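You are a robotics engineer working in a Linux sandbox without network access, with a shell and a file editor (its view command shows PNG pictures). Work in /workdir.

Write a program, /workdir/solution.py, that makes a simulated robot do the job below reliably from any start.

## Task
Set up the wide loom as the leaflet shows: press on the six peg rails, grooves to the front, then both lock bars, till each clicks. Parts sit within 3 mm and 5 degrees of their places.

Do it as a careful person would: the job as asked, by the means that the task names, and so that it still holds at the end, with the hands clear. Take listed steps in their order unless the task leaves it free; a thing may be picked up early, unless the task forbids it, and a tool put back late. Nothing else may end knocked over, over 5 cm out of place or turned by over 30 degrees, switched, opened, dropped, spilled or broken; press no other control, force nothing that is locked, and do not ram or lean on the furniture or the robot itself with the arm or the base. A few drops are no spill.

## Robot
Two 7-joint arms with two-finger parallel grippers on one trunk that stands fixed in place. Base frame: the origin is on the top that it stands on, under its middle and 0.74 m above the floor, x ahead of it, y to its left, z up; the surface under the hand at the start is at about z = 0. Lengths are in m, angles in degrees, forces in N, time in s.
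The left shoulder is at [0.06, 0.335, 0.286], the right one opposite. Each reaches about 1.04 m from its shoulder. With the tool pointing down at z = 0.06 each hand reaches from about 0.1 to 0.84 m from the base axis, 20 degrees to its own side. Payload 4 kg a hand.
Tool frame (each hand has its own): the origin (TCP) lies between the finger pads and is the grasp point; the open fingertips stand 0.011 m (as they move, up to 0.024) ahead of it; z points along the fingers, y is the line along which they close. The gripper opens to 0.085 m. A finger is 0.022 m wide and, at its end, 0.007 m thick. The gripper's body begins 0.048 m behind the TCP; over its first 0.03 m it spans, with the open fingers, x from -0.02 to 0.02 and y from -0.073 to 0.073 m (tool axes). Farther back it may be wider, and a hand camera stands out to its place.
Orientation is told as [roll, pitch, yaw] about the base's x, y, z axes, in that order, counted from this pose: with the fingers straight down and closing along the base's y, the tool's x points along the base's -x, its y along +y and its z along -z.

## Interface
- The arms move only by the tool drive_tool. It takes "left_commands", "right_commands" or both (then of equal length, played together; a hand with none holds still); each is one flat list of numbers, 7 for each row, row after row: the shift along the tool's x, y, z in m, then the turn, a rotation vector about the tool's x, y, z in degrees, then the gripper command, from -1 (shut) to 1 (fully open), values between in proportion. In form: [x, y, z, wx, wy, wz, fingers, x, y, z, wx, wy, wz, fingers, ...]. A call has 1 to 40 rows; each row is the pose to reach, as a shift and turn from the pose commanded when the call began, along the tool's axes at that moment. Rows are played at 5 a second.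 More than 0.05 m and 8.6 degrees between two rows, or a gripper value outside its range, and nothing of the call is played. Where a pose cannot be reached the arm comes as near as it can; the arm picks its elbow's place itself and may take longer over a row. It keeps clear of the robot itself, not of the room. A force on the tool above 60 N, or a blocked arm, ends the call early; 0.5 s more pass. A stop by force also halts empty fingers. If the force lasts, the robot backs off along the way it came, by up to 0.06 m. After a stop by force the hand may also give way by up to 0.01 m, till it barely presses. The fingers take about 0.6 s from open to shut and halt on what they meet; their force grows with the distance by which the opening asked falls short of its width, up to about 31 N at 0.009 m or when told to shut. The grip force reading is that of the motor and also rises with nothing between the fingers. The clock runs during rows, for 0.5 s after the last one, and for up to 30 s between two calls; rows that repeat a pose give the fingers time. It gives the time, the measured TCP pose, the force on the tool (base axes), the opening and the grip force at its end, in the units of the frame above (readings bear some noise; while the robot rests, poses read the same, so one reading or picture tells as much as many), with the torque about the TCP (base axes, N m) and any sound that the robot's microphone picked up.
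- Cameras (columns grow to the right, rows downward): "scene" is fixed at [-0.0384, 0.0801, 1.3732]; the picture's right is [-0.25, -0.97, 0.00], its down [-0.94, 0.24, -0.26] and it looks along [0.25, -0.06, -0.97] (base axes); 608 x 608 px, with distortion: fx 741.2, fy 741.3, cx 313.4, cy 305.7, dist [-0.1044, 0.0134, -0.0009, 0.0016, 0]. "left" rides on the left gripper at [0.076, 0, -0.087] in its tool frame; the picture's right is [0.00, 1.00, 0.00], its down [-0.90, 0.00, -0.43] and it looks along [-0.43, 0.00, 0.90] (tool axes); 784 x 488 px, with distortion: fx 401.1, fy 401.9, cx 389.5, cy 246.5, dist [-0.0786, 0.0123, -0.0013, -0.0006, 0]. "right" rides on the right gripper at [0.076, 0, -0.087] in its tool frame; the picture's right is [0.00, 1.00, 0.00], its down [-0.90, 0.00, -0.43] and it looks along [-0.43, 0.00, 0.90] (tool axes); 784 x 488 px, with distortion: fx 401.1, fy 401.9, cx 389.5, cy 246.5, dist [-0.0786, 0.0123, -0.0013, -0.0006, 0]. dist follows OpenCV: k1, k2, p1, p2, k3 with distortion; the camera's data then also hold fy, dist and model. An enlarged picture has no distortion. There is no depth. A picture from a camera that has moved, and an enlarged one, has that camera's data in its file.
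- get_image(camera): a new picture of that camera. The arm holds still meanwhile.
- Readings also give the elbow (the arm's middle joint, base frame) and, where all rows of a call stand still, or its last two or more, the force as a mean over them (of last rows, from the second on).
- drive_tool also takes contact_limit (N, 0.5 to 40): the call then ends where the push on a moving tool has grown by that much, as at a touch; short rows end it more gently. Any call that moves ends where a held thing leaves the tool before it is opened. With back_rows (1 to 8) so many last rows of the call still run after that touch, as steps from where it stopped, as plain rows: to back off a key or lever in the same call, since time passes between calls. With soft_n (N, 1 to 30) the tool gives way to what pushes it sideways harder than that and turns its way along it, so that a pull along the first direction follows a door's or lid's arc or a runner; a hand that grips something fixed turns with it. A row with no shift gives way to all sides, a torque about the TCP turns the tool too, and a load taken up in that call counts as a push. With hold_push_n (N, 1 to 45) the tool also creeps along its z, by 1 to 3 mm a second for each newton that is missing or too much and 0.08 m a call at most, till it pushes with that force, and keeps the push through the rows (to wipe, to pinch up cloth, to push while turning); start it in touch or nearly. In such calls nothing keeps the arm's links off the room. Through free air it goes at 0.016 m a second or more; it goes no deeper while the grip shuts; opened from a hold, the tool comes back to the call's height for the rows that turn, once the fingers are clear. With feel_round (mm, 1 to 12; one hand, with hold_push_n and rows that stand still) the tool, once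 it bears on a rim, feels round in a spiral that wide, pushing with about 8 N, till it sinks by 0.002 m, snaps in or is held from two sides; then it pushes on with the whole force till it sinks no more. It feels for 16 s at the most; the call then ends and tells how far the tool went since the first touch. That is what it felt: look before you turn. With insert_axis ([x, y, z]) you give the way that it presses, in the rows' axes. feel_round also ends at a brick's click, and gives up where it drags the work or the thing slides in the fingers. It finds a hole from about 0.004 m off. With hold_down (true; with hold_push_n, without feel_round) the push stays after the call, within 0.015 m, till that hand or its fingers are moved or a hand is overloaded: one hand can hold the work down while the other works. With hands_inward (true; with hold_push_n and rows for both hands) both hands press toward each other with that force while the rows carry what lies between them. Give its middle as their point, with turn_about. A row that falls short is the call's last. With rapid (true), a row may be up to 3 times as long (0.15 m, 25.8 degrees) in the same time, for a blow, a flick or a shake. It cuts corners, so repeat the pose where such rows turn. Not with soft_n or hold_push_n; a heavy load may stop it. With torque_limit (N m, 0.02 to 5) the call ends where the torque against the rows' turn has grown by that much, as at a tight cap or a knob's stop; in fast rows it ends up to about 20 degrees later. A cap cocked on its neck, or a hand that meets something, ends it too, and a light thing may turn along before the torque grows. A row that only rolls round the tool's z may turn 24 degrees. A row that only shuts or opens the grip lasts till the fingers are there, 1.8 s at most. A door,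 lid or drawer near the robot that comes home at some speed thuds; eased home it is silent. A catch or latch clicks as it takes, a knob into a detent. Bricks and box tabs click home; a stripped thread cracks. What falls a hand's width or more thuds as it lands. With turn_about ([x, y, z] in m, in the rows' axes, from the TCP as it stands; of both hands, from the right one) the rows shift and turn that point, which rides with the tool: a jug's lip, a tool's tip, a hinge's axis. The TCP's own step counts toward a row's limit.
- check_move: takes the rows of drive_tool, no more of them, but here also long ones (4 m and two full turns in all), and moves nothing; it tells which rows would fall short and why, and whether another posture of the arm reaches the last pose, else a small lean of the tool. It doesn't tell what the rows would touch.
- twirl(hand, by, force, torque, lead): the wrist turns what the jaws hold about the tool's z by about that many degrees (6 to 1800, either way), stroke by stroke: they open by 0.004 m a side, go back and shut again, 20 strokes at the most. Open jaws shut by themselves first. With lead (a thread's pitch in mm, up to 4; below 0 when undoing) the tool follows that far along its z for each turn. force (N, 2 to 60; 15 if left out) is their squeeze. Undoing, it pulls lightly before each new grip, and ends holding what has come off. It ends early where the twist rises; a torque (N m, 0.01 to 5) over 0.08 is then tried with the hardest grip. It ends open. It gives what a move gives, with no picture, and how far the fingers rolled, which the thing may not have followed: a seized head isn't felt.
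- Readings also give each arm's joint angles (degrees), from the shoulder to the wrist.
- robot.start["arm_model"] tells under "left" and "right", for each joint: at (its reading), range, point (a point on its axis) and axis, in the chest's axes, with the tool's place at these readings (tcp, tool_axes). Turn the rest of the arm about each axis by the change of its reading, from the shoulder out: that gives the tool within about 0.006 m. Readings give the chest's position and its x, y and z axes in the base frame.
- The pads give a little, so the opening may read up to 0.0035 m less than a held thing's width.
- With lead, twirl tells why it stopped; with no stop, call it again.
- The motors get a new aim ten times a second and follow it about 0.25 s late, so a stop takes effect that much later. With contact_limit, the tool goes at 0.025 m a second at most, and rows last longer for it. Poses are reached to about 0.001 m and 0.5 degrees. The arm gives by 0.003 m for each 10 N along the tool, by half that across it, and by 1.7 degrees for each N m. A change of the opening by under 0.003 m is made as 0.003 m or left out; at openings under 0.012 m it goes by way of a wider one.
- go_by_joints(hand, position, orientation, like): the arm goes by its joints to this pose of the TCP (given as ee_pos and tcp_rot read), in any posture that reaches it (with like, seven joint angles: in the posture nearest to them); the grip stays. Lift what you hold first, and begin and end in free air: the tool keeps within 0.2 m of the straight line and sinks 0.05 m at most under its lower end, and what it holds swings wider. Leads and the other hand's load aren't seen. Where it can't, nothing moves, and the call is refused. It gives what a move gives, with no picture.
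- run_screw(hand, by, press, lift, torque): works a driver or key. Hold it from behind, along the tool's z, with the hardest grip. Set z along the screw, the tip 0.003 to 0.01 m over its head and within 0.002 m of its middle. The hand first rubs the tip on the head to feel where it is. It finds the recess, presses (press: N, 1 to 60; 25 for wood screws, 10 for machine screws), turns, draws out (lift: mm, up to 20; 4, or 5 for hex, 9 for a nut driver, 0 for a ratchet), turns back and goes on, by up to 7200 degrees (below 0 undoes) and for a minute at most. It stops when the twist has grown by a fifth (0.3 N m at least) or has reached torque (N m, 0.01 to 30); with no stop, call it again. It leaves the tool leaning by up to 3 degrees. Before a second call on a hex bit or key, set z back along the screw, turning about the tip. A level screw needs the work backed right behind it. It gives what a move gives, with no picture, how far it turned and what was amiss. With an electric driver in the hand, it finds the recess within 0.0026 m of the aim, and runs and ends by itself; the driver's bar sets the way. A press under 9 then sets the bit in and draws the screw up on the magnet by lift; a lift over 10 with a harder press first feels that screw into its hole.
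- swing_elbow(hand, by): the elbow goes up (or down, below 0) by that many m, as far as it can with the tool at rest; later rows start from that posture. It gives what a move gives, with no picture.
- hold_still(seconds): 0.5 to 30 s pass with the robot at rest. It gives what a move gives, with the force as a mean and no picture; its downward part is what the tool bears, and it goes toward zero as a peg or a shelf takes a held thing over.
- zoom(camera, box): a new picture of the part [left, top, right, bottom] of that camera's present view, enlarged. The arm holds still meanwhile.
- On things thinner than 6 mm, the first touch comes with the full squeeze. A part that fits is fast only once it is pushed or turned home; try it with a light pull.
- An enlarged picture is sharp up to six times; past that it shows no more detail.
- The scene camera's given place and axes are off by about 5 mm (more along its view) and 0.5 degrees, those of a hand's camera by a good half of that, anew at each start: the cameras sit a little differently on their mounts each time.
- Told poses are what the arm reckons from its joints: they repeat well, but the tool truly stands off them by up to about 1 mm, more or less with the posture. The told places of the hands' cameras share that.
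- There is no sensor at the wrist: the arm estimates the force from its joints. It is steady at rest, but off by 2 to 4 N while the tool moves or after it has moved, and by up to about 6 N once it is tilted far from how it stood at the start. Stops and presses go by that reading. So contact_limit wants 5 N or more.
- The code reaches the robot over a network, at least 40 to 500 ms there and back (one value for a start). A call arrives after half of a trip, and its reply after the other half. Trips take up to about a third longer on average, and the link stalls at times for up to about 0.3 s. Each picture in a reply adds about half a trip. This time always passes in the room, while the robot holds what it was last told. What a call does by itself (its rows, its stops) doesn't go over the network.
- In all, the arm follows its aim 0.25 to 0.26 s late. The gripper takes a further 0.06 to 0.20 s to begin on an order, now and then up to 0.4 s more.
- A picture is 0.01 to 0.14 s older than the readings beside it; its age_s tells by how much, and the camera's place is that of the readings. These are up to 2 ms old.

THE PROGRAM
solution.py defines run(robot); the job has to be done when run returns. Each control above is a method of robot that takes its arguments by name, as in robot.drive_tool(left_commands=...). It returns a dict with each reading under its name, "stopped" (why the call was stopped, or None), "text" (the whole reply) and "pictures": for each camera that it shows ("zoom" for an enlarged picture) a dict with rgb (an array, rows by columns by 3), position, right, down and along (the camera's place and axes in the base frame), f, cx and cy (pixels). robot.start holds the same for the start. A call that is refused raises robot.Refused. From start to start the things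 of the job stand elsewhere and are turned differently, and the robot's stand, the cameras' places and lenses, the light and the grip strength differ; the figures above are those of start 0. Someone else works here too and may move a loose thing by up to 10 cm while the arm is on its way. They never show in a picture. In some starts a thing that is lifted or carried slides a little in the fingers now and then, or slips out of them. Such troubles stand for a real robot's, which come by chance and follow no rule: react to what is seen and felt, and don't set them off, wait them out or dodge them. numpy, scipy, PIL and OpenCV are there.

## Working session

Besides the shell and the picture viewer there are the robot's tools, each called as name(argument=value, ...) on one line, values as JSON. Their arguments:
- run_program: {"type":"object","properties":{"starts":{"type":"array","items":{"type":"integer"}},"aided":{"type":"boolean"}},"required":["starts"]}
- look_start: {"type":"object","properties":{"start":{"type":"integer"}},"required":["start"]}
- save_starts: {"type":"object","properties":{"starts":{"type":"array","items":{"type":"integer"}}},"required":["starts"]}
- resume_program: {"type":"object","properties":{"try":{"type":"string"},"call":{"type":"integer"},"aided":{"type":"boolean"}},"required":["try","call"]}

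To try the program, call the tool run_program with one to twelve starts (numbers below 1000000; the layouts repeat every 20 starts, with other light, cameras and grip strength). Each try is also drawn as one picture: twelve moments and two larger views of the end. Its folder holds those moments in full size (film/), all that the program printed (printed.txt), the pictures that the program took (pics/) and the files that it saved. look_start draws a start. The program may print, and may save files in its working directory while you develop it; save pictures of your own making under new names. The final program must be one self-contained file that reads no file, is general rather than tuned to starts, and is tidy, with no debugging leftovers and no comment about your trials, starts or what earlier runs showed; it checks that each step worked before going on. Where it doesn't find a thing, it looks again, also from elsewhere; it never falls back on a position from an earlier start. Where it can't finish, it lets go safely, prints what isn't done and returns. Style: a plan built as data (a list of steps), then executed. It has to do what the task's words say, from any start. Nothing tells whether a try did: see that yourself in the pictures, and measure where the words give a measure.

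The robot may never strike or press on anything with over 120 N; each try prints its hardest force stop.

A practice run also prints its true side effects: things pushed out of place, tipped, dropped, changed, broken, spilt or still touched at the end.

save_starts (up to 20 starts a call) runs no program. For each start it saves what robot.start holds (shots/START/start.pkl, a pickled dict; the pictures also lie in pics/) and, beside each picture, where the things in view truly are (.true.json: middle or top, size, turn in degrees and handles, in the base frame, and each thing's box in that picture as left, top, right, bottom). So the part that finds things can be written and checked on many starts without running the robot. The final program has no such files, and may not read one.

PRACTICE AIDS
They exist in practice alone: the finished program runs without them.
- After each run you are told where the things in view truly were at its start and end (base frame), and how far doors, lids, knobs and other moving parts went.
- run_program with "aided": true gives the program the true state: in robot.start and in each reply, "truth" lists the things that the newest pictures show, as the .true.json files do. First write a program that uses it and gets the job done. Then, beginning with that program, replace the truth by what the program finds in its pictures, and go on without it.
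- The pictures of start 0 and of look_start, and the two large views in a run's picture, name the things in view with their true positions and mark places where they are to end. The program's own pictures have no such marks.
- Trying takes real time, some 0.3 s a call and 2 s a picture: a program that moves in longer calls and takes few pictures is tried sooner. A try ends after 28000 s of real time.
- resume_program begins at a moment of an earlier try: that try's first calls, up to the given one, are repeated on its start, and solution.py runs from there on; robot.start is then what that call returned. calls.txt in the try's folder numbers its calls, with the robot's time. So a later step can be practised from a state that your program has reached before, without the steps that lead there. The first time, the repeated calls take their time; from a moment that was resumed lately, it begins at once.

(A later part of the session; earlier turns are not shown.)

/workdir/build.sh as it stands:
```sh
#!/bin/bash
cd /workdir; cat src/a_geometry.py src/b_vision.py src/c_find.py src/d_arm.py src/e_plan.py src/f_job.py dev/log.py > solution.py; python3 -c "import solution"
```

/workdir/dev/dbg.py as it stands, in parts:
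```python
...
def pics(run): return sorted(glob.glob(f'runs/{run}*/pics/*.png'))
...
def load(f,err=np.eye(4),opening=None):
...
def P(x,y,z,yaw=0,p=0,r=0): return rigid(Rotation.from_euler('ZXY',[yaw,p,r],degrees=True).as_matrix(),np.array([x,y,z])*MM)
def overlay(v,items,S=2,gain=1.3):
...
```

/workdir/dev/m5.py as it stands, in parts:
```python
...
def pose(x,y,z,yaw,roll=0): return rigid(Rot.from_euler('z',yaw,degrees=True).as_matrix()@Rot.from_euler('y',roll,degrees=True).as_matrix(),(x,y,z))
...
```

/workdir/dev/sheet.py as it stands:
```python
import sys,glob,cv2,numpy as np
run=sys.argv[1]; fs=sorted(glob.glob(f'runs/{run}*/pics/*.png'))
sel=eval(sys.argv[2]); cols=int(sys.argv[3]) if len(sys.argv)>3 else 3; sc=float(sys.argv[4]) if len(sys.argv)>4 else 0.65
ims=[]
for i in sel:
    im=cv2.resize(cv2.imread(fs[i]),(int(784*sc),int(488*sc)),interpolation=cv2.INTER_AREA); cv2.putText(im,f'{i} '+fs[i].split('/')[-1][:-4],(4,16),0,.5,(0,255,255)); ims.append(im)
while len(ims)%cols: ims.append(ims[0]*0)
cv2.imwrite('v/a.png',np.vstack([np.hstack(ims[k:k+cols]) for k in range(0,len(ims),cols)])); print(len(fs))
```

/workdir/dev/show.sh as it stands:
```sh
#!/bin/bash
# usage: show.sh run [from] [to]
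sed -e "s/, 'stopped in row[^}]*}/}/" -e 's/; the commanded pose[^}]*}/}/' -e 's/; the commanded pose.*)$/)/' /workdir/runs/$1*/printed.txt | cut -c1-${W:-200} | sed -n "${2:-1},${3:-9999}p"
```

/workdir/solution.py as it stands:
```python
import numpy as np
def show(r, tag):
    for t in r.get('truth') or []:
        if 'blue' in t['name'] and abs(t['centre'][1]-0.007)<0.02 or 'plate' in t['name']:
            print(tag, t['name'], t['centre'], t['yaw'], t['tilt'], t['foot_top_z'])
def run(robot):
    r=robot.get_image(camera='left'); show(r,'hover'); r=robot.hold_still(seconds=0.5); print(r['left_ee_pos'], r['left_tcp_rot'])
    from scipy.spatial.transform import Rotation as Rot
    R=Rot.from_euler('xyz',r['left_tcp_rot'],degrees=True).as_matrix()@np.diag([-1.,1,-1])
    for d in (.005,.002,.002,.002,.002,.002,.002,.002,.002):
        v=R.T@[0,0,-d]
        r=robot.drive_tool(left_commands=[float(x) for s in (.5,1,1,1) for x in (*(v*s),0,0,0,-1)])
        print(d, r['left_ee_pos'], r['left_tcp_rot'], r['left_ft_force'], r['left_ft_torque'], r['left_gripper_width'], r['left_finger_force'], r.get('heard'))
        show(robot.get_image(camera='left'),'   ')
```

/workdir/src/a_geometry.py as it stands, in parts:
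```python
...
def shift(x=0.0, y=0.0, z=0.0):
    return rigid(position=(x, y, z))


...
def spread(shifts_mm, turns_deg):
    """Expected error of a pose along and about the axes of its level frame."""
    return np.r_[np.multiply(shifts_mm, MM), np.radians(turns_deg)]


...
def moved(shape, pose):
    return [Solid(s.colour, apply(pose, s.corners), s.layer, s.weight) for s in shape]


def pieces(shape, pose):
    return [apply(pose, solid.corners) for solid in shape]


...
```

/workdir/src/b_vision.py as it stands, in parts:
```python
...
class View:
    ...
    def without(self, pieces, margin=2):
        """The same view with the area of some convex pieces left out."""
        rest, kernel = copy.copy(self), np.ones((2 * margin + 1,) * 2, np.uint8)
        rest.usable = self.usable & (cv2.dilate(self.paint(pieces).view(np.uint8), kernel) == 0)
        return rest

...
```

resume_program(try="007_start1", call=154, aided=true)

```text
start 1: the program ran to its end; ended at 282 s after 20 calls; force stops 0; side effects: wl base is still touched; wl rail3 is still touched; picture: runs/009_start1/film.png
truly, at the start (base frame, m): wide loom plate middle [0.228, 0.022, 0.017], turned -93.0 degrees; pink peg rail middle [0.242, 0.227, 0.019], turned -101.0 degrees; blue peg rail middle [0.267, 0.355, 0.019], turned -101.0 degrees; pink peg rail middle [0.282, -0.264, 0.019], turned -85.0 degrees; blue peg rail middle [0.254, 0.291, 0.019], turned -101.0 degrees; pink peg rail middle [0.276, -0.199, 0.019], turned -85.0 degrees; blue peg rail middle [0.287, -0.329, 0.019], turned -85.0 degrees; purple lock bar middle [0.385, 0.266, 0.021], turned -101.0 degrees; purple lock bar middle [0.414, -0.253, 0.021], turned -85.0 degrees; wide loom leaflet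 middle [0.567, 0.0, 0.133], turned -91.0 degrees; left rail board middle [0.282, 0.286, 0.004], turned -101.0 degrees; right rail board middle [0.31, -0.262, 0.004], turned -85.0 degrees; yellow tie-dyed t-shirt middle [0.256, 0.571, 0.034], its own corners (two of the hem, then the upper outer ends) [[0.336, 0.579, 0.002], [0.264, 0.568, 0.001], [0.207, 0.669, 0.001], [0.311, 0.495, 0.001]], the middle of its top edge [0.168, 0.595, 0.008], 20% lying open
truly, at the end (base frame, m): wide loom plate middle [0.229, 0.022, 0.017], turned -93.0 degrees; pink peg rail middle [0.233, 0.097, 0.027], turned -93.0 degrees; blue peg rail middle [0.231, 0.067, 0.027], turned -94.0 degrees; pink peg rail middle [0.226, -0.023, 0.027], turned -93.0 degrees; blue peg rail middle [0.228, 0.007, 0.03], turned -93.0 degrees; pink peg rail middle [0.23, 0.037, 0.027], turned -93.0 degrees; blue peg rail middle [0.287, -0.329, 0.019], turned -85.0 degrees; purple lock bar middle [0.385, 0.266, 0.021], turned -101.0 degrees; purple lock bar middle [0.414, -0.253, 0.021], turned -85.0 degrees; right rail board middle [0.31, -0.262, 0.004], turned -85.0 degrees; left rail board middle [0.282, 0.286, 0.004], turned -101.0 degrees; wide loom leaflet middle [0.567, 0.0, 0.133], turned -91.0 degrees
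hover wide loom plate [0.229, 0.022, 0.017] -93.0 0 [0.0, 0.033]
hover blue peg rail [0.229, 0.007, 0.039] -93.0 0 [0.027, 0.051]
[0.2539, 0.0053, 0.0545] [0.2, -14.1, 176.8]
0.005 [0.2542, 0.0049, 0.0492] [0.2, -14.1, 176.8] [0.3, -0.3, 0.2] [0.21, -0.04, 0.15] 0.012 36.0 None
    wide loom plate [0.229, 0.022, 0.017] -93.0 0 [0.0, 0.033]
    blue peg rail [0.229, 0.007, 0.034] -93.0 0 [0.022, 0.045]
0.002 [0.2543, 0.0049, 0.0469] [0.2, -14.1, 176.8] [0.3, -0.6, 0.6] [0.31, -0.06, 0.1] 0.012 35.3 None
    wide loom plate [0.229, 0.022, 0.017] -93.0 0 [0.0, 0.033]
    blue peg rail [0.229, 0.007, 0.032] -93.0 0 [0.02, 0.043]
0.002 [0.2538, 0.0049, 0.0461] [0.2, -14.2, 176.8] [-0.1, -0.7, 3.0] [0.35, -0.03, 0.09] 0.012 35.6 None
    wide loom plate [0.229, 0.022, 0.017] -93.0 0 [0.0, 0.033]
    blue peg rail [0.228, 0.007, 0.031] -93.0 0 [0.019, 0.042]
0.002 [0.2538, 0.0048, 0.0461] [0.2, -14.2, 176.8] [-2.1, 0.3, 9.2] [0.39, 0.03, 0.08] 0.012 35.5 None
    wide loom plate [0.229, 0.022, 0.017] -93.0 0 [0.0, 0.033]
    blue peg rail [0.228, 0.007, 0.031] -93.0 0 [0.019, 0.042]
0.002 [0.2536, 0.005, 0.0459] [0.2, -14.2, 176.7] [-2.5, 1.2, 14.2] [0.44, 0.03, 0.07] 0.012 36.4 None
    wide loom plate [0.229, 0.022, 0.017] -93.0 0 [0.0, 0.033]
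    blue peg rail [0.228, 0.007, 0.031] -93.0 0 [0.019, 0.042]
0.002 [0.2536, 0.005, 0.0459] [0.1, -14.2, 176.7] [-2.7, 1.7, 16.8] [0.45, 0.04, 0.05] 0.012 36.0 None
    wide loom plate [0.229, 0.022, 0.017] -93.0 0 [0.0, 0.033]
    blue peg rail [0.228, 0.007, 0.031] -93.0 0 [0.019, 0.042]
0.002 [0.2536, 0.005, 0.0459] [0.1, -14.2, 176.7] [-3.1, 2.6, 21.8] [0.49, 0.09, 0.05] 0.012 35.5 None
    wide loom plate [0.229, 0.022, 0.017] -93.0 0 [0.0, 0.033]
    blue peg rail [0.228, 0.007, 0.03] -93.0 0 [0.019, 0.042]
0.002 [0.2536, 0.005, 0.0458] [0.1, -14.2, 176.7] [-3.6, 3.5, 26.5] [0.51, 0.09, 0.07] 0.012 36.0 None
    wide loom plate [0.229, 0.022, 0.017] -93.0 0 [0.0, 0.033]
    blue peg rail [0.228, 0.007, 0.03] -93.0 0 [0.019, 0.042]
0.002 [0.2535, 0.005, 0.0457] [0.1, -14.2, 176.7] [-4.0, 4.2, 31.4] [0.54, 0.13, 0.05] 0.012 35.7 None
    wide loom plate [0.229, 0.022, 0.017] -93.0 0 [0.0, 0.033]
    blue peg rail [0.228, 0.007, 0.03] -93.0 0 [0.019, 0.042]
```

```bash
cd /workdir && cat > dev/exp_wiggle.py <<'EOF'
import numpy as np
from scipy.spatial.transform import Rotation as Rot
HAND='left'; RAD=0.0008
def run(robot):
    h=HAND
    r=robot.hold_still(seconds=0.5); print(r[h+'_ee_pos'], r[h+'_tcp_rot'])
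    R=Rot.from_euler('xyz',r[h+'_tcp_rot'],degrees=True).as_matrix()@np.diag([-1.,1,-1])
    def go(vs,tag):
        r=robot.drive_tool(**{h+'_commands':[float(x) for v in vs for x in (*(R.T@v),0,0,0,-1)]})
        print(tag, r[h+'_ee_pos'], r[h+'_ft_force'], r.get('heard'), r['stopped']); return r
    go([[0,0,-.0105*s] for s in np.linspace(0,1,9)[1:]],'down')
    for k in range(6):
        for a in range(0,360,90):
            d=np.array([np.cos(np.radians(a)),np.sin(np.radians(a)),0])*RAD
            go([d]*2,f'   out {a}'); r=go([-d]*2,'   back')
            if r.get('heard'): return
        r=go([[0,0,-.0015]]*2,'press')
        if r.get('heard'): return
        if k>=1: 
            for j in range(4):
                r=go([[0,0,-.002]]*2,'press')
            return
EOF
cp dev/exp_wiggle.py solution.py
```

```text
(no output)
```

resume_program(try="007_start1", call=154)

```text
start 1: the program ran to its end; ended at 292 s after 24 calls; force stops 0; side effects: wl rail3 is still touched; picture: runs/010_start1/film.png
truly, at the start (base frame, m): wide loom plate middle [0.228, 0.022, 0.017], turned -93.0 degrees; pink peg rail middle [0.242, 0.227, 0.019], turned -101.0 degrees; blue peg rail middle [0.267, 0.355, 0.019], turned -101.0 degrees; pink peg rail middle [0.282, -0.264, 0.019], turned -85.0 degrees; blue peg rail middle [0.254, 0.291, 0.019], turned -101.0 degrees; pink peg rail middle [0.276, -0.199, 0.019], turned -85.0 degrees; blue peg rail middle [0.287, -0.329, 0.019], turned -85.0 degrees; purple lock bar middle [0.385, 0.266, 0.021], turned -101.0 degrees; purple lock bar middle [0.414, -0.253, 0.021], turned -85.0 degrees; wide loom leaflet middle [0.567, 0.0, 0.133], turned -91.0 degrees; left rail board middle [0.282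, 0.286, 0.004], turned -101.0 degrees; right rail board middle [0.31, -0.262, 0.004], turned -85.0 degrees; yellow tie-dyed t-shirt middle [0.256, 0.571, 0.034], its own corners (two of the hem, then the upper outer ends) [[0.336, 0.579, 0.002], [0.264, 0.568, 0.001], [0.207, 0.669, 0.001], [0.311, 0.495, 0.001]], the middle of its top edge [0.168, 0.595, 0.008], 20% lying open
truly, at the end (base frame, m): wide loom plate middle [0.229, 0.022, 0.017], turned -93.0 degrees; pink peg rail middle [0.233, 0.097, 0.027], turned -93.0 degrees; blue peg rail middle [0.232, 0.067, 0.027], turned -93.0 degrees; pink peg rail middle [0.226, -0.023, 0.027], turned -93.0 degrees; blue peg rail middle [0.228, 0.007, 0.027], turned -93.0 degrees; pink peg rail middle [0.23, 0.037, 0.027], turned -93.0 degrees; blue peg rail middle [0.287, -0.329, 0.019], turned -85.0 degrees; purple lock bar middle [0.385, 0.266, 0.021], turned -101.0 degrees; purple lock bar middle [0.414, -0.253, 0.021], turned -85.0 degrees; right rail board middle [0.31, -0.262, 0.004], turned -85.0 degrees; left rail board middle [0.282, 0.286, 0.004], turned -101.0 degrees; wide loom leaflet middle [0.567, 0.0, 0.133], turned -91.0 degrees
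[0.2539, 0.0053, 0.0545] [0.2, -14.1, 176.8]
down [0.2535, 0.005, 0.0459] [-2.0, -0.1, 5.1] None None
   out 0 [0.2535, 0.005, 0.0458] [-1.9, 0.3, 6.8] None None
   back [0.2535, 0.005, 0.0458] [-2.0, 0.3, 6.4] None None
   out 90 [0.2535, 0.0051, 0.0458] [-2.0, -1.2, 5.9] None None
   back [0.2535, 0.005, 0.0458] [-1.9, 0.1, 6.4] None None
   out 180 [0.2535, 0.005, 0.0458] [-0.5, 0.2, 5.3] None None
   back [0.2535, 0.005, 0.0458] [-1.9, 0.3, 6.4] None None
   out 270 [0.2535, 0.005, 0.0458] [-1.8, 1.8, 6.9] None None
   back [0.2536, 0.0054, 0.044] [-1.7, -0.8, 4.8] None None
press [0.2536, 0.0053, 0.0439] [-2.7, -0.3, 6.5] None None
   out 0 [0.2536, 0.0053, 0.0439] [-2.7, -0.3, 6.5] None None
   back [0.2536, 0.0053, 0.0439] [-2.6, -0.3, 6.6] None None
   out 90 [0.2536, 0.0053, 0.0439] [-2.7, -0.4, 6.6] None None
   back [0.2537, 0.0053, 0.0439] [-2.6, -0.4, 6.5] None None
   out 180 [0.2536, 0.0053, 0.0439] [-1.1, -0.1, 6.7] None None
   back [0.2537, 0.0053, 0.0439] [-2.8, -0.2, 6.8] None None
   out 270 [0.2537, 0.0052, 0.0438] [-2.6, 1.3, 7.3] None None
   back [0.2537, 0.0052, 0.0438] [-2.5, -0.2, 7.0] None None
press [0.2537, 0.0052, 0.0438] [-2.8, 0.2, 9.3] None None
press [0.2538, 0.0052, 0.0436] [-3.0, 1.1, 13.9] None None
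press [0.2536, 0.0052, 0.0429] [-3.5, 2.3, 15.9] snap None
press [0.2536, 0.0052, 0.0429] [-4.2, 2.8, 22.0] None None
press [0.2536, 0.0052, 0.0429] [-4.7, 3.9, 26.9] None None
```

```bash
cd /workdir && ./build.sh; python3 dev/sheet.py 007_start3 "[22,23,27,28,36,37,38,39,44,45,51,52]" 4 0.62
```

```text
72
```

View /workdir/v/a.png

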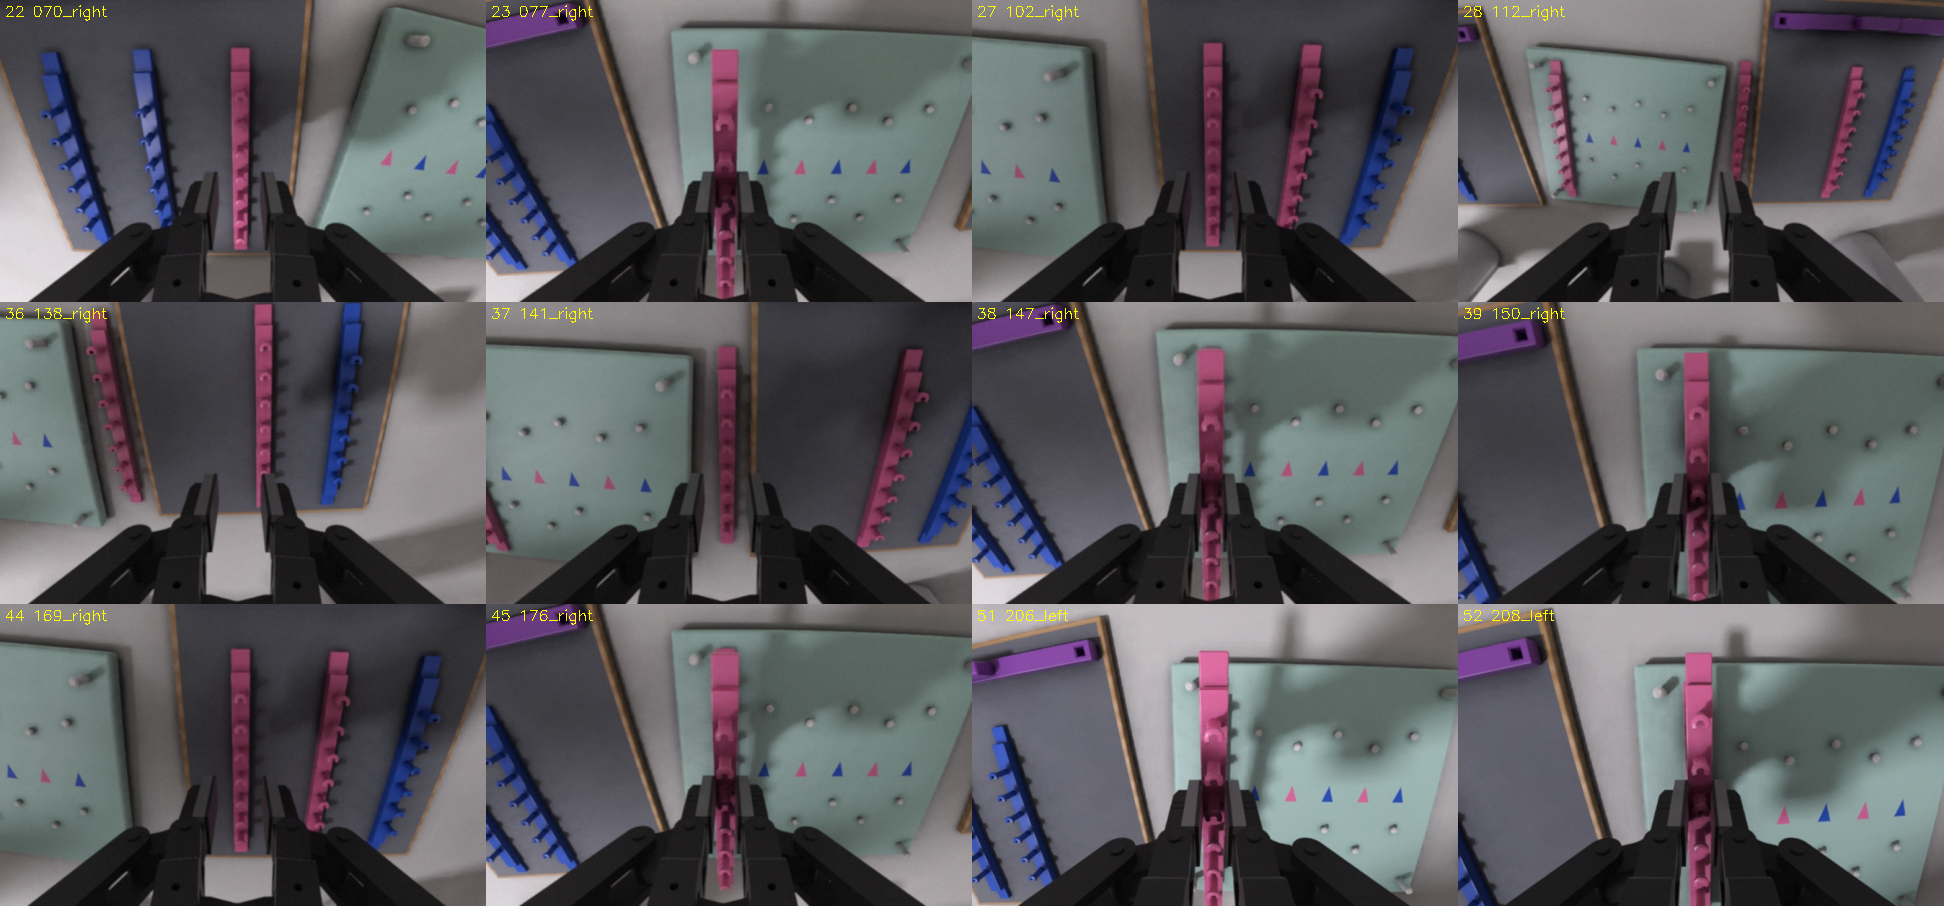

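```bash
cd /workdir && W=170 dev/show.sh 007_start0 | grep -v " plate \[\| examining \| stock \|sighting" | head -150
```

```text
  32#15 mount right <-2.6 3.5 5.1|y0.1 p-0.1 r-0.1> <286.3 -18.0 16.0|y-94.5 p0.0 r0.0> 0.4492
  74#33 mount left <-2.7 1.7 6.8|y0.2 p0.1 r0.2> <285.2 -17.2 16.0|y-94.7 p0.0 r0.0> 0.6517
  89#42 examined pink 2 143 <307.9 177.3 7.2|y-93.4 p-0.1 r-0.1> <307.9 177.3 8.0|y-93.4 p0.0 r0.0>
  91#44 pick left [m1.00 q0.25 n431] <0.0 0.1 -0.0|y-0.1 p0.0 r0.1> <0.0 18.0 25.3|y-90.0 p0.0 r180.0> 0 0.2984
  96#47 grip 0.0118 [-0.0004, 0.0003, -0.0001] [-0.1, 0.4, 0.7]
  100#50 load [m0.96 q0.16 n362] <-1.4 0.2 -1.8|y0.0 p0.5 r0.5>
  100#50 line up 1.19 <-0.9 -0.9 49.6|y-0.2 p0.4 r0.2> <285.7 -17.3 16.3|y-94.8 p0.0 r0.1>
  103#52 load [m0.98 q0.14 n354] <0.7 0.1 -0.4|y-0.1 p1.3 r0.3>
  103#52 line up 0.73 <-0.5 0.0 10.6|y-0.1 p1.3 r0.6> <285.7 -17.5 16.4|y-94.8 p0.0 r0.0>
  107#54 press [0.3102, 0.0549, 0.0422] [-1.5, -2.4, 4.3] None
  108#55 press [0.3101, 0.0549, 0.0421] [-2.5, -1.5, 10.3] None
  110#56 press [0.3101, 0.0549, 0.042] [-3.7, -0.6, 17.5] None
  111#57 press [0.3099, 0.0552, 0.0411] [-5.0, 0.1, 23.0] snap
  112#58 press [0.3099, 0.0552, 0.0411] [-5.5, 1.3, 29.8] None
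pink rail in lane 1: clicked home
  134#69 examined pink 2 156 <330.3 -215.9 7.8|y-90.9 p0.0 r0.3> <330.3 -215.9 8.0|y-90.9 p0.0 r0.0>
  136#71 pick right [m0.00 q2.25 n444] <0.0 0.0 0.0|y-0.0 p0.0 r0.0> <0.0 18.0 25.3|y-90.0 p0.0 r180.0> 0 0.3043
press on the pink rail in lane 3: a pink part has moved from under the hand
press on the pink rail in lane 3: a pink part is no longer where it was
  144#78 examined pink 2 146 <318.0 -244.0 7.9|y-91.0 p0.0 r-0.1> <318.0 -244.0 8.0|y-91.0 p0.0 r0.0>
  146#80 pick right [m1.00 q0.21 n427] <-0.1 -0.3 -0.0|y-0.0 p0.0 r0.1> <0.0 18.0 25.3|y-90.0 p0.0 r180.0> 0 0.4107
  151#83 grip 0.0118 [0.0002, 0.0001, -0.0002] [0.0, 0.7, -0.4]
  156#86 load [m0.83 q0.51 n430] <0.9 -0.1 -0.7|y-0.1 p0.5 r0.7>
  156#86 line up 1.01 <0.9 -0.4 51.6|y0.1 p0.5 r0.8> <286.5 -18.3 16.2|y-94.7 p-0.2 r-0.0>
  159#88 load [m0.85 q0.40 n411] <-0.2 -0.0 0.3|y0.0 p-0.1 r0.3>
  159#88 line up 0.87 <0.0 0.9 9.9|y0.1 p0.3 r0.5> <286.6 -18.4 16.3|y-94.6 p-0.2 r0.0>
  163#90 press [0.3066, -0.0032, 0.0443] [-2.1, -2.7, 10.6] None
  164#91 press [0.3065, -0.0033, 0.0441] [-3.4, -3.9, 17.3] None
  166#92 press [0.3065, -0.0034, 0.044] [-3.5, -3.6, 21.5] None
  167#93 press [0.3065, -0.0034, 0.0439] [-4.4, -5.0, 28.3] None
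  168#94 press [0.3063, -0.0037, 0.0407] [-4.1, -6.8, 27.9] snap
  169#95 press [0.3062, -0.0037, 0.0407] [-5.6, -9.6, 35.9] None
  171#96 REPLY right {'heard': 'pop'} [0.3065, -0.0034, 0.0411] [41.7, 38.6, -15.5, 111.7, 17.2, 32.9, -73.3]
pink rail in lane 3: clicked home
  180#103 examined pink 2 -156 <332.2 -282.7 14.3|y80.0 p-0.0 r-90.1> <332.2 -282.7 14.0|y80.0 p0.0 r-90.0>
standing up a pink part
  193#108 pick left [m0.96 q0.28 n606] <-0.0 2.2 -0.7|y-0.1 p-0.1 r-0.0> <16.0 -40.0 21.8|y-0.0 p0.0 r-90.0> 0 3.684
  199#111 grip 0.0477 [0.0, 0.0001, 0.0004] [-0.6, -0.4, 3.0]
the left arm keeps its posture
  230#128 examined pink 2 -289 <331.0 -285.7 7.9|y80.6 p-0.1 r0.0> <331.0 -285.7 8.0|y80.6 p0.0 r0.0>
  232#130 pick right [m1.00 q0.17 n426] <-0.2 -0.3 0.0|y-0.0 p-0.0 r-0.1> <0.0 -18.0 25.3|y90.0 p0.0 r180.0> 0 0.4554
  237#133 grip 0.0118 [0.0001, -0.0003, 0.0001] [0.6, 1.1, -0.1]
  246#137 load [m0.98 q0.10 n349] <0.9 1.2 -0.7|y-0.1 p-0.3 r-0.5>
  246#137 line up 1.8 <-1.3 0.3 50.8|y0.3 p-0.2 r-0.6> <286.4 -17.6 16.2|y-94.7 p-0.1 r-0.4>
  248#139 load [m0.99 q0.13 n351] <-0.2 -0.1 -0.3|y0.1 p-0.0 r-0.1>
  248#139 line up 1.12 <0.7 -0.3 9.7|y0.3 p-0.2 r-0.3> <286.5 -17.5 16.4|y-94.7 p-0.1 r-0.5>
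  250#141 load [m0.99 q0.12 n353] <0.0 0.1 -0.1|y-0.0 p-0.1 r-0.0>
  250#141 line up 0.64 <-0.3 -0.1 9.5|y-0.2 p-0.2 r0.2> <286.8 -17.4 16.5|y-94.7 p-0.1 r-0.5>
  254#143 press [0.2639, -0.0606, 0.0444] [1.4, -2.4, 11.3] None
  255#144 press [0.2639, -0.0604, 0.0434] [0.4, -5.1, 18.7] None
  257#145 press [0.2635, -0.0609, 0.0408] [-1.3, -5.6, 18.7] snap
  258#146 press [0.2635, -0.0609, 0.0408] [-1.4, -6.4, 26.0] None
pink rail in lane 5: clicked home
the left arm keeps its posture
  292#161 examined blue 2 111 <316.2 307.2 7.6|y-93.3 p-0.1 r0.3> <316.2 307.2 8.0|y-93.3 p0.0 r0.0>
  294#163 pick left [m0.96 q0.20 n429] <-0.2 -0.6 -0.0|y-0.0 p0.0 r0.1> <0.0 18.0 25.3|y-90.0 p0.0 r180.0> 0 0.4565
  300#166 grip 0.0118 [0.001, 0.0004, -0.0001] [-0.9, -0.3, 0.6]
  304#169 load [m0.98 q0.15 n354] <-1.3 -0.7 -2.3|y-0.1 p1.2 r0.6>
  304#169 line up 2.45 <-0.9 -2.4 47.9|y-0.2 p1.2 r-0.1> <285.9 -17.1 16.1|y-94.8 p-0.2 r0.2>
  307#171 load [m0.99 q0.14 n351] <0.4 -0.1 -0.5|y-0.0 p0.8 r0.3>
  307#171 line up 1.38 <-0.9 0.3 9.6|y-0.3 p0.9 r0.5> <285.6 -17.5 15.9|y-94.8 p-0.2 r0.1>
  309#173 load [m0.99 q0.14 n351] <0.0 -0.3 -0.3|y0.0 p0.2 r0.1>
  309#173 line up 0.76 <0.4 0.3 9.6|y0.2 p0.5 r0.1> <285.8 -17.4 16.0|y-94.8 p-0.2 r0.2>
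  313#175 press [0.3096, 0.0245, 0.0451] [-2.1, -0.2, 10.4] None
  314#176 press [0.3095, 0.0244, 0.0448] [-3.0, 1.2, 16.5] None
  316#177 press [0.3095, 0.0244, 0.0447] [-3.9, 2.3, 22.3] None
  317#178 press [0.3095, 0.0245, 0.0446] [-4.7, 3.6, 29.2] None
  318#179 press [0.3095, 0.0244, 0.0444] [-5.4, 4.9, 36.0] None
  320#180 press [0.3097, 0.0251, 0.0404] [-5.4, 6.4, 35.4] None
  321#181 press [0.3097, 0.025, 0.0404] [-6.4, 8.0, 41.7] None
  324#184 load [m0.96 q0.19 n343] <0.0 -0.1 1.6|y0.1 p1.7 r0.5>
  324#184 line up 0.93 <0.4 -0.1 8.9|y0.3 p1.9 r0.7> <285.9 -17.5 16.0|y-94.8 p-0.2 r0.1>
  328#186 press [0.3101, 0.0244, 0.0414] [-0.8, 0.6, 3.1] None
  329#187 press [0.31, 0.0246, 0.0412] [-1.8, 2.3, 12.5] None
  330#188 press [0.31, 0.0246, 0.0411] [-3.3, 3.4, 18.7] None
  332#189 press [0.31, 0.0246, 0.041] [-4.1, 4.7, 25.8] None
  333#190 press [0.31, 0.0247, 0.041] [-5.1, 6.0, 33.2] None
  334#191 press [0.3098, 0.0248, 0.041] [-5.8, 7.2, 39.2] None
  337#194 load [m0.97 q0.21 n345] <-0.2 -0.3 0.9|y0.0 p0.0 r-0.1>
  337#194 line up 0.94 <0.4 -0.1 9.4|y0.4 p2.0 r0.6> <285.9 -17.5 16.0|y-94.8 p-0.2 r0.1>
  341#196 press [0.3099, 0.0247, 0.0407] [-0.5, 0.5, 5.3] None
  343#197 press [0.3099, 0.0247, 0.0406] [-1.6, 1.9, 12.5] None
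  344#198 press [0.3099, 0.0246, 0.0406] [-2.6, 3.3, 19.5] None
  345#199 press [0.3099, 0.0246, 0.0406] [-3.6, 4.7, 26.5] None
  347#200 press [0.3099, 0.0246, 0.0405] [-4.7, 5.9, 33.5] None
  348#201 press [0.3099, 0.0246, 0.0405] [-5.7, 7.2, 40.7] None
press on the blue rail in lane 2: the blue rail in lane 2 did not click
  388#221 examined blue 2 118 <311.9 242.3 7.3|y-93.3 p-0.1 r-0.0> <311.9 242.3 8.0|y-93.3 p0.0 r0.0>
  390#223 pick left [m0.96 q0.22 n429] <0.1 0.2 -0.0|y0.0 p0.0 r0.1> <0.0 18.0 25.3|y-90.0 p0.0 r180.0> 0 0.4152
  396#226 grip 0.0118 [0.0001, -0.0007, 0.0002] [0.4, -0.5, -0.2]
  400#229 load [m0.98 q0.15 n358] <-1.3 -0.1 -2.0|y0.1 p0.6 r0.5>
  400#229 line up 0.9 <-0.4 -0.4 49.3|y0.3 p0.9 r0.0> <286.1 -17.3 16.3|y-94.8 p-0.2 r0.2>
  403#231 load [m0.99 q0.18 n353] <0.3 -0.3 -0.0|y0.0 p0.4 r0.0>
  403#231 line up 1 <-0.7 0.4 9.7|y0.2 p0.8 r0.3> <285.8 -17.4 16.2|y-94.8 p-0.2 r0.1>
  404#233 load [m0.95 q0.25 n367] <-0.4 0.1 -0.3|y-0.0 p0.1 r-0.0>
  404#233 line up 0.91 <0.6 0.1 10.4|y0.2 p-0.2 r-0.1> <286.1 -17.4 16.0|y-94.8 p-0.2 r0.1>
  408#235 press [0.3083, 0.025, 0.0425] [-0.5, 1.1, 6.3] None
  410#236 press [0.3083, 0.025, 0.0424] [-1.9, 2.6, 13.7] None
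  411#237 press [0.3083, 0.025, 0.0423] [-3.0, 4.0, 21.0] None
  412#238 press [0.308, 0.0253, 0.0413] [-4.0, 5.0, 26.3] snap
  414#239 press [0.3081, 0.0253, 0.0412] [-6.7, 6.2, 33.6] None
blue rail in lane 2: clicked home
  436#251 examined blue 2 45 <337.4 -216.3 7.1|y-90.9 p0.0 r0.8> <336.2 -216.4 8.0|y-90.9 p0.0 r0.0>
  438#253 pick right [m0.90 q0.44 n468] <0.5 -4.8 -0.0|y0.0 p0.0 r0.0> <0.0 18.0 25.3|y-90.0 p0.0 r180.0> 0 0.272
  443#256 grip 0.0118 [0.0007, -0.0003, -0.0002] [0.5, -0.2, 0.1]
  447#259 load [m0.88 q0.51 n388] <0.5 0.8 -7.6|y-0.3 p11.9 r1.5>
  447#259 line up 1.39 <-0.3 -0.0 44.4|y-0.7 p11.8 r2.5> <286.9 -18.2 16.5|y-94.5 p-0.1 r-0.5>
  452#261 load [m0.86 q0.56 n384] <-0.1 -0.5 -0.7|y-0.1 p-0.8 r0.4>
  452#261 line up 0.91 <0.5 -0.1 9.2|y-0.3 p-0.9 r0.2> <286.6 -18.0 16.2|y-94.4 p-0.0 r-0.2>
  459#263 press [0.3095, -0.0332, 0.0477] [-2.9, -3.2, 13.9] None
  460#264 press [0.3094, -0.0332, 0.0478] [-3.8, -4.2, 21.1] None
  461#265 press [0.3094, -0.0331, 0.0476] [-4.7, -5.5, 27.9] None
  463#266 press [0.3094, -0.033, 0.0473] [-5.2, -6.1, 32.2] None
  464#267 press [0.3098, -0.0334, 0.0422] [-2.9, -3.2, 26.6] snap
  465#268 press [0.3098, -0.0334, 0.0422] [-4.1, -5.9, 34.6] None
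blue rail in lane 4: clicked home
  476#276 examined blue 2 117 <328.0 -345.6 8.4|y-90.9 p-0.0 r0.2> <328.0 -345.6 8.0|y-90.9 p0.0 r0.0>
  478#278 pick right [m0.95 q0.24 n428] <-0.2 -0.4 -0.0|y-0.0 p0.0 r0.1> <0.0 18.0 25.3|y-90.0 p0.0 r180.0> 0 0.4141
  484#281 grip 0.0118 [0.0004, 0.0, 0.0] [-0.1, 0.3, -0.2]
  488#284 load [m0.82 q0.48 n452] <1.0 0.3 -1.4|y-0.2 p0.7 r0.6>
  488#284 line up 1 <0.8 0.4 49.7|y-0.1 p0.9 r1.2> <287.0 -18.0 16.5|y-94.5 p-0.1 r-0.4>
  491#286 load [m0.88 q0.35 n411] <-0.4 -0.0 -0.6|y0.1 p0.8 r0.2>
  491#286 plate None
  498#290 load [m0.67 q0.89 n384] <0.3 -0.2 0.2|y0.0 p-0.5 r0.4>
  498#290 line up 81.19 <-74.2 3.0 155.6|y4.5 p1.1 r0.9> <287.3 -17.6 17.6|y-94.6 p-0.1 r-0.1>
  501#292 load [m0.89 q0.31 n389] <-0.7 -0.1 0.1|y0.1 p0.1 r-0.3>
  501#292 line up 0.26 <-0.1 -0.3 50.4|y0.0 p0.2 r0.2> <287.0 -17.9 17.0|y-94.5 p-0.2 r-0.5>
  504#294 load [m0.88 q0.34 n394] <0.0 -0.0 -0.3|y0.0 p0.3 r0.1>
  504#294 plate None
  512#298 load [m0.74 q0.83 n385] <0.7 0.2 -1.0|y-0.1 p2.7 r0.5>
  512#298 line up 81.19 <-74.6 3.3 154.2|y4.2 p4.2 r1.2> <287.2 -17.7 17.3|y-94.6 p-0.1 r-0.1>
  514#300 load [m0.90 q0.36 n422] <-0.2 0.5 -0.9|y0.2 p2.3 r-0.4>
  514#300 line up 0.81 <-0.4 0.5 50.0|y0.2 p2.5 r0.3> <287.0 -18.1 16.5|y-94.5 p-0.1 r-0.4>
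  518#302 load [m0.90 q0.44 n417] <-0.0 -0.5 0.3|y-0.1 p0.1 r-0.1>
  518#302 plate None
press on the blue rail in lane 6: the blue rail in lane 6 could not be lined up
  538#317 examined blue 2 130 <331.1 -215.2 8.0|y-90.7 p0.0 r0.1> <331.1 -215.2 8.0|y-90.7 p0.0 r0.0>
  541#319 pick right [m0.91 q0.34 n432] <0.3 -0.2 0.0|y-0.0 p-0.0 r0.1> <0.0 18.0 25.3|y-90.0 p0.0 r180.0> 0 0.2904
  546#322 grip 0.0118 [0.0006, -0.0004, -0.0001] [0.2, 0.1, -0.1]
  550#325 load [m0.90 q0.31 n405] <0.7 -0.4 -1.3|y-0.1 p1.0 r0.5>
  550#325 line up 1.65 <1.3 -1.1 49.0|y0.2 p1.0 r1.1> <287.1 -17.9 16.6|y-94.5 p-0.2 r-0.4>
  553#327 load [m0.89 q0.32 n401] <-0.2 -0.3 -0.9|y0.0 p0.6 r0.3>
  553#327 plate None
  560#331 load [m0.68 q0.86 n378] <0.5 0.1 -0.0|y-0.1 p-0.4 r0.5>
  560#331 line up 80.89 <-73.6 1.3 154.7|y4.7 p1.1 r1.4> <287.3 -17.7 17.5|y-94.6 p-0.0 r-0.1>
  563#333 load [m0.88 q0.32 n395] <-0.5 0.2 0.2|y0.1 p0.1 r-0.3>
  563#333 line up 0.49 <-0.4 0.5 50.9|y-0.1 p0.2 r0.1> <287.0 -17.9 16.6|y-94.5 p-0.2 r-0.4>
  566#335 load [m0.88 q0.33 n398] <0.0 -0.2 -0.4|y0.0 p0.3 r0.0>
  566#335 plate None
  573#339 load [m0.75 q0.74 n346] <0.4 -0.1 -0.3|y-0.1 p-0.5 r0.3>
```

```bash
cd /workdir && python3 dev/sheet.py 007_start0 "[125,126,127]" 3 0.8
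```

```text
136
```

View /workdir/v/a.png

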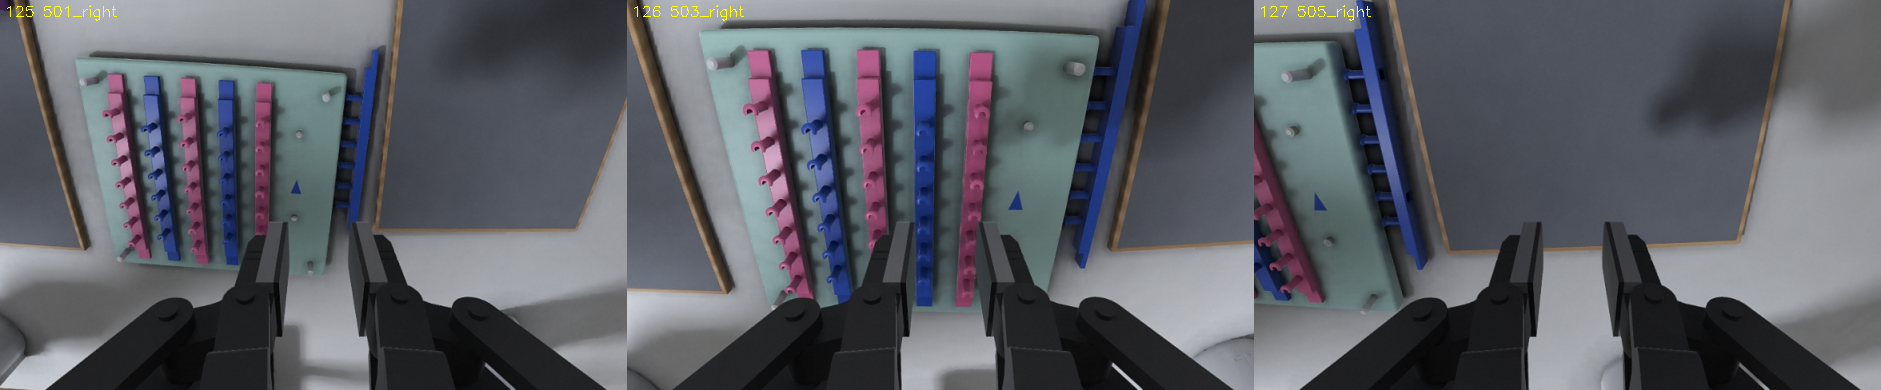

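```bash
cd /workdir && cat > dev/t3.py <<'EOF'
from dbg import *
fs=pics('007_start1'); E=P(-1.1,0.4,-3.8,-.1,0,.3)
plate=P(229.8,20.7,16,-93.1)
shape=PLATE+[s for seat in (SEATS[0],SEATS[1],SEATS[2],SEATS[4]) for s in moved(KINDS[seat.colour].shape,seat.pose)]
v=load(fs[43],E,0.012)
k=KINDS['blue']
r=fit(k.shape,[v],plate@SEATS[3].pose@shift(z=10*MM),spread([2,4,2],[3,1,1])); print(F(r),F(r.pose))
w=v.without(pieces(k.shape,r.pose),3)
q=fit(shape,[w],plate,spread([5,5,1],[.25,.25,2])); print(F(q),F(q.pose))
cv2.imwrite('v/o.png',overlay(w,[(shape,q.pose)],gain=1.1))
fs=pics('007_start3'); 
v=load(fs[27],P(0,0,0),0.024)
k=KINDS['pink']
r=fit(k.shape,[v],P(273.5,-184.4,8,-90),spread([8,8,8],[1,1,2]),(20,10,5,3,2)); print(F(r),F(r.pose))
cv2.imwrite('v/o2.png',overlay(v,[(k.shape,r.pose)],S=4,gain=1.3)[300:1300,1400:2300])
EOF
python3 dev/t3.py; grep mount runs/007_start3/printed.txt
```

```text
[m0.90 q0.34 n254] <229.3 5.6 26.3|y-93.1 p-0.1 r-0.1>
[m0.65 q1.07 n1928] <229.8 20.6 15.7|y-93.1 p0.0 r-0.0>
[m0.90 q1.25 n500] <273.1 -183.2 2.2|y-90.0 p2.0 r0.2>
  30#15 mount right <1.3 2.2 -7.4|y-0.0 p-0.3 r-0.0> <273.1 19.7 16.0|y-96.5 p0.0 r0.0> 0.3899
  70#33 mount left <0.1 0.9 3.3|y-0.0 p0.0 r0.1> <274.8 18.9 16.0|y-96.5 p0.0 r0.0> 0.8344
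```

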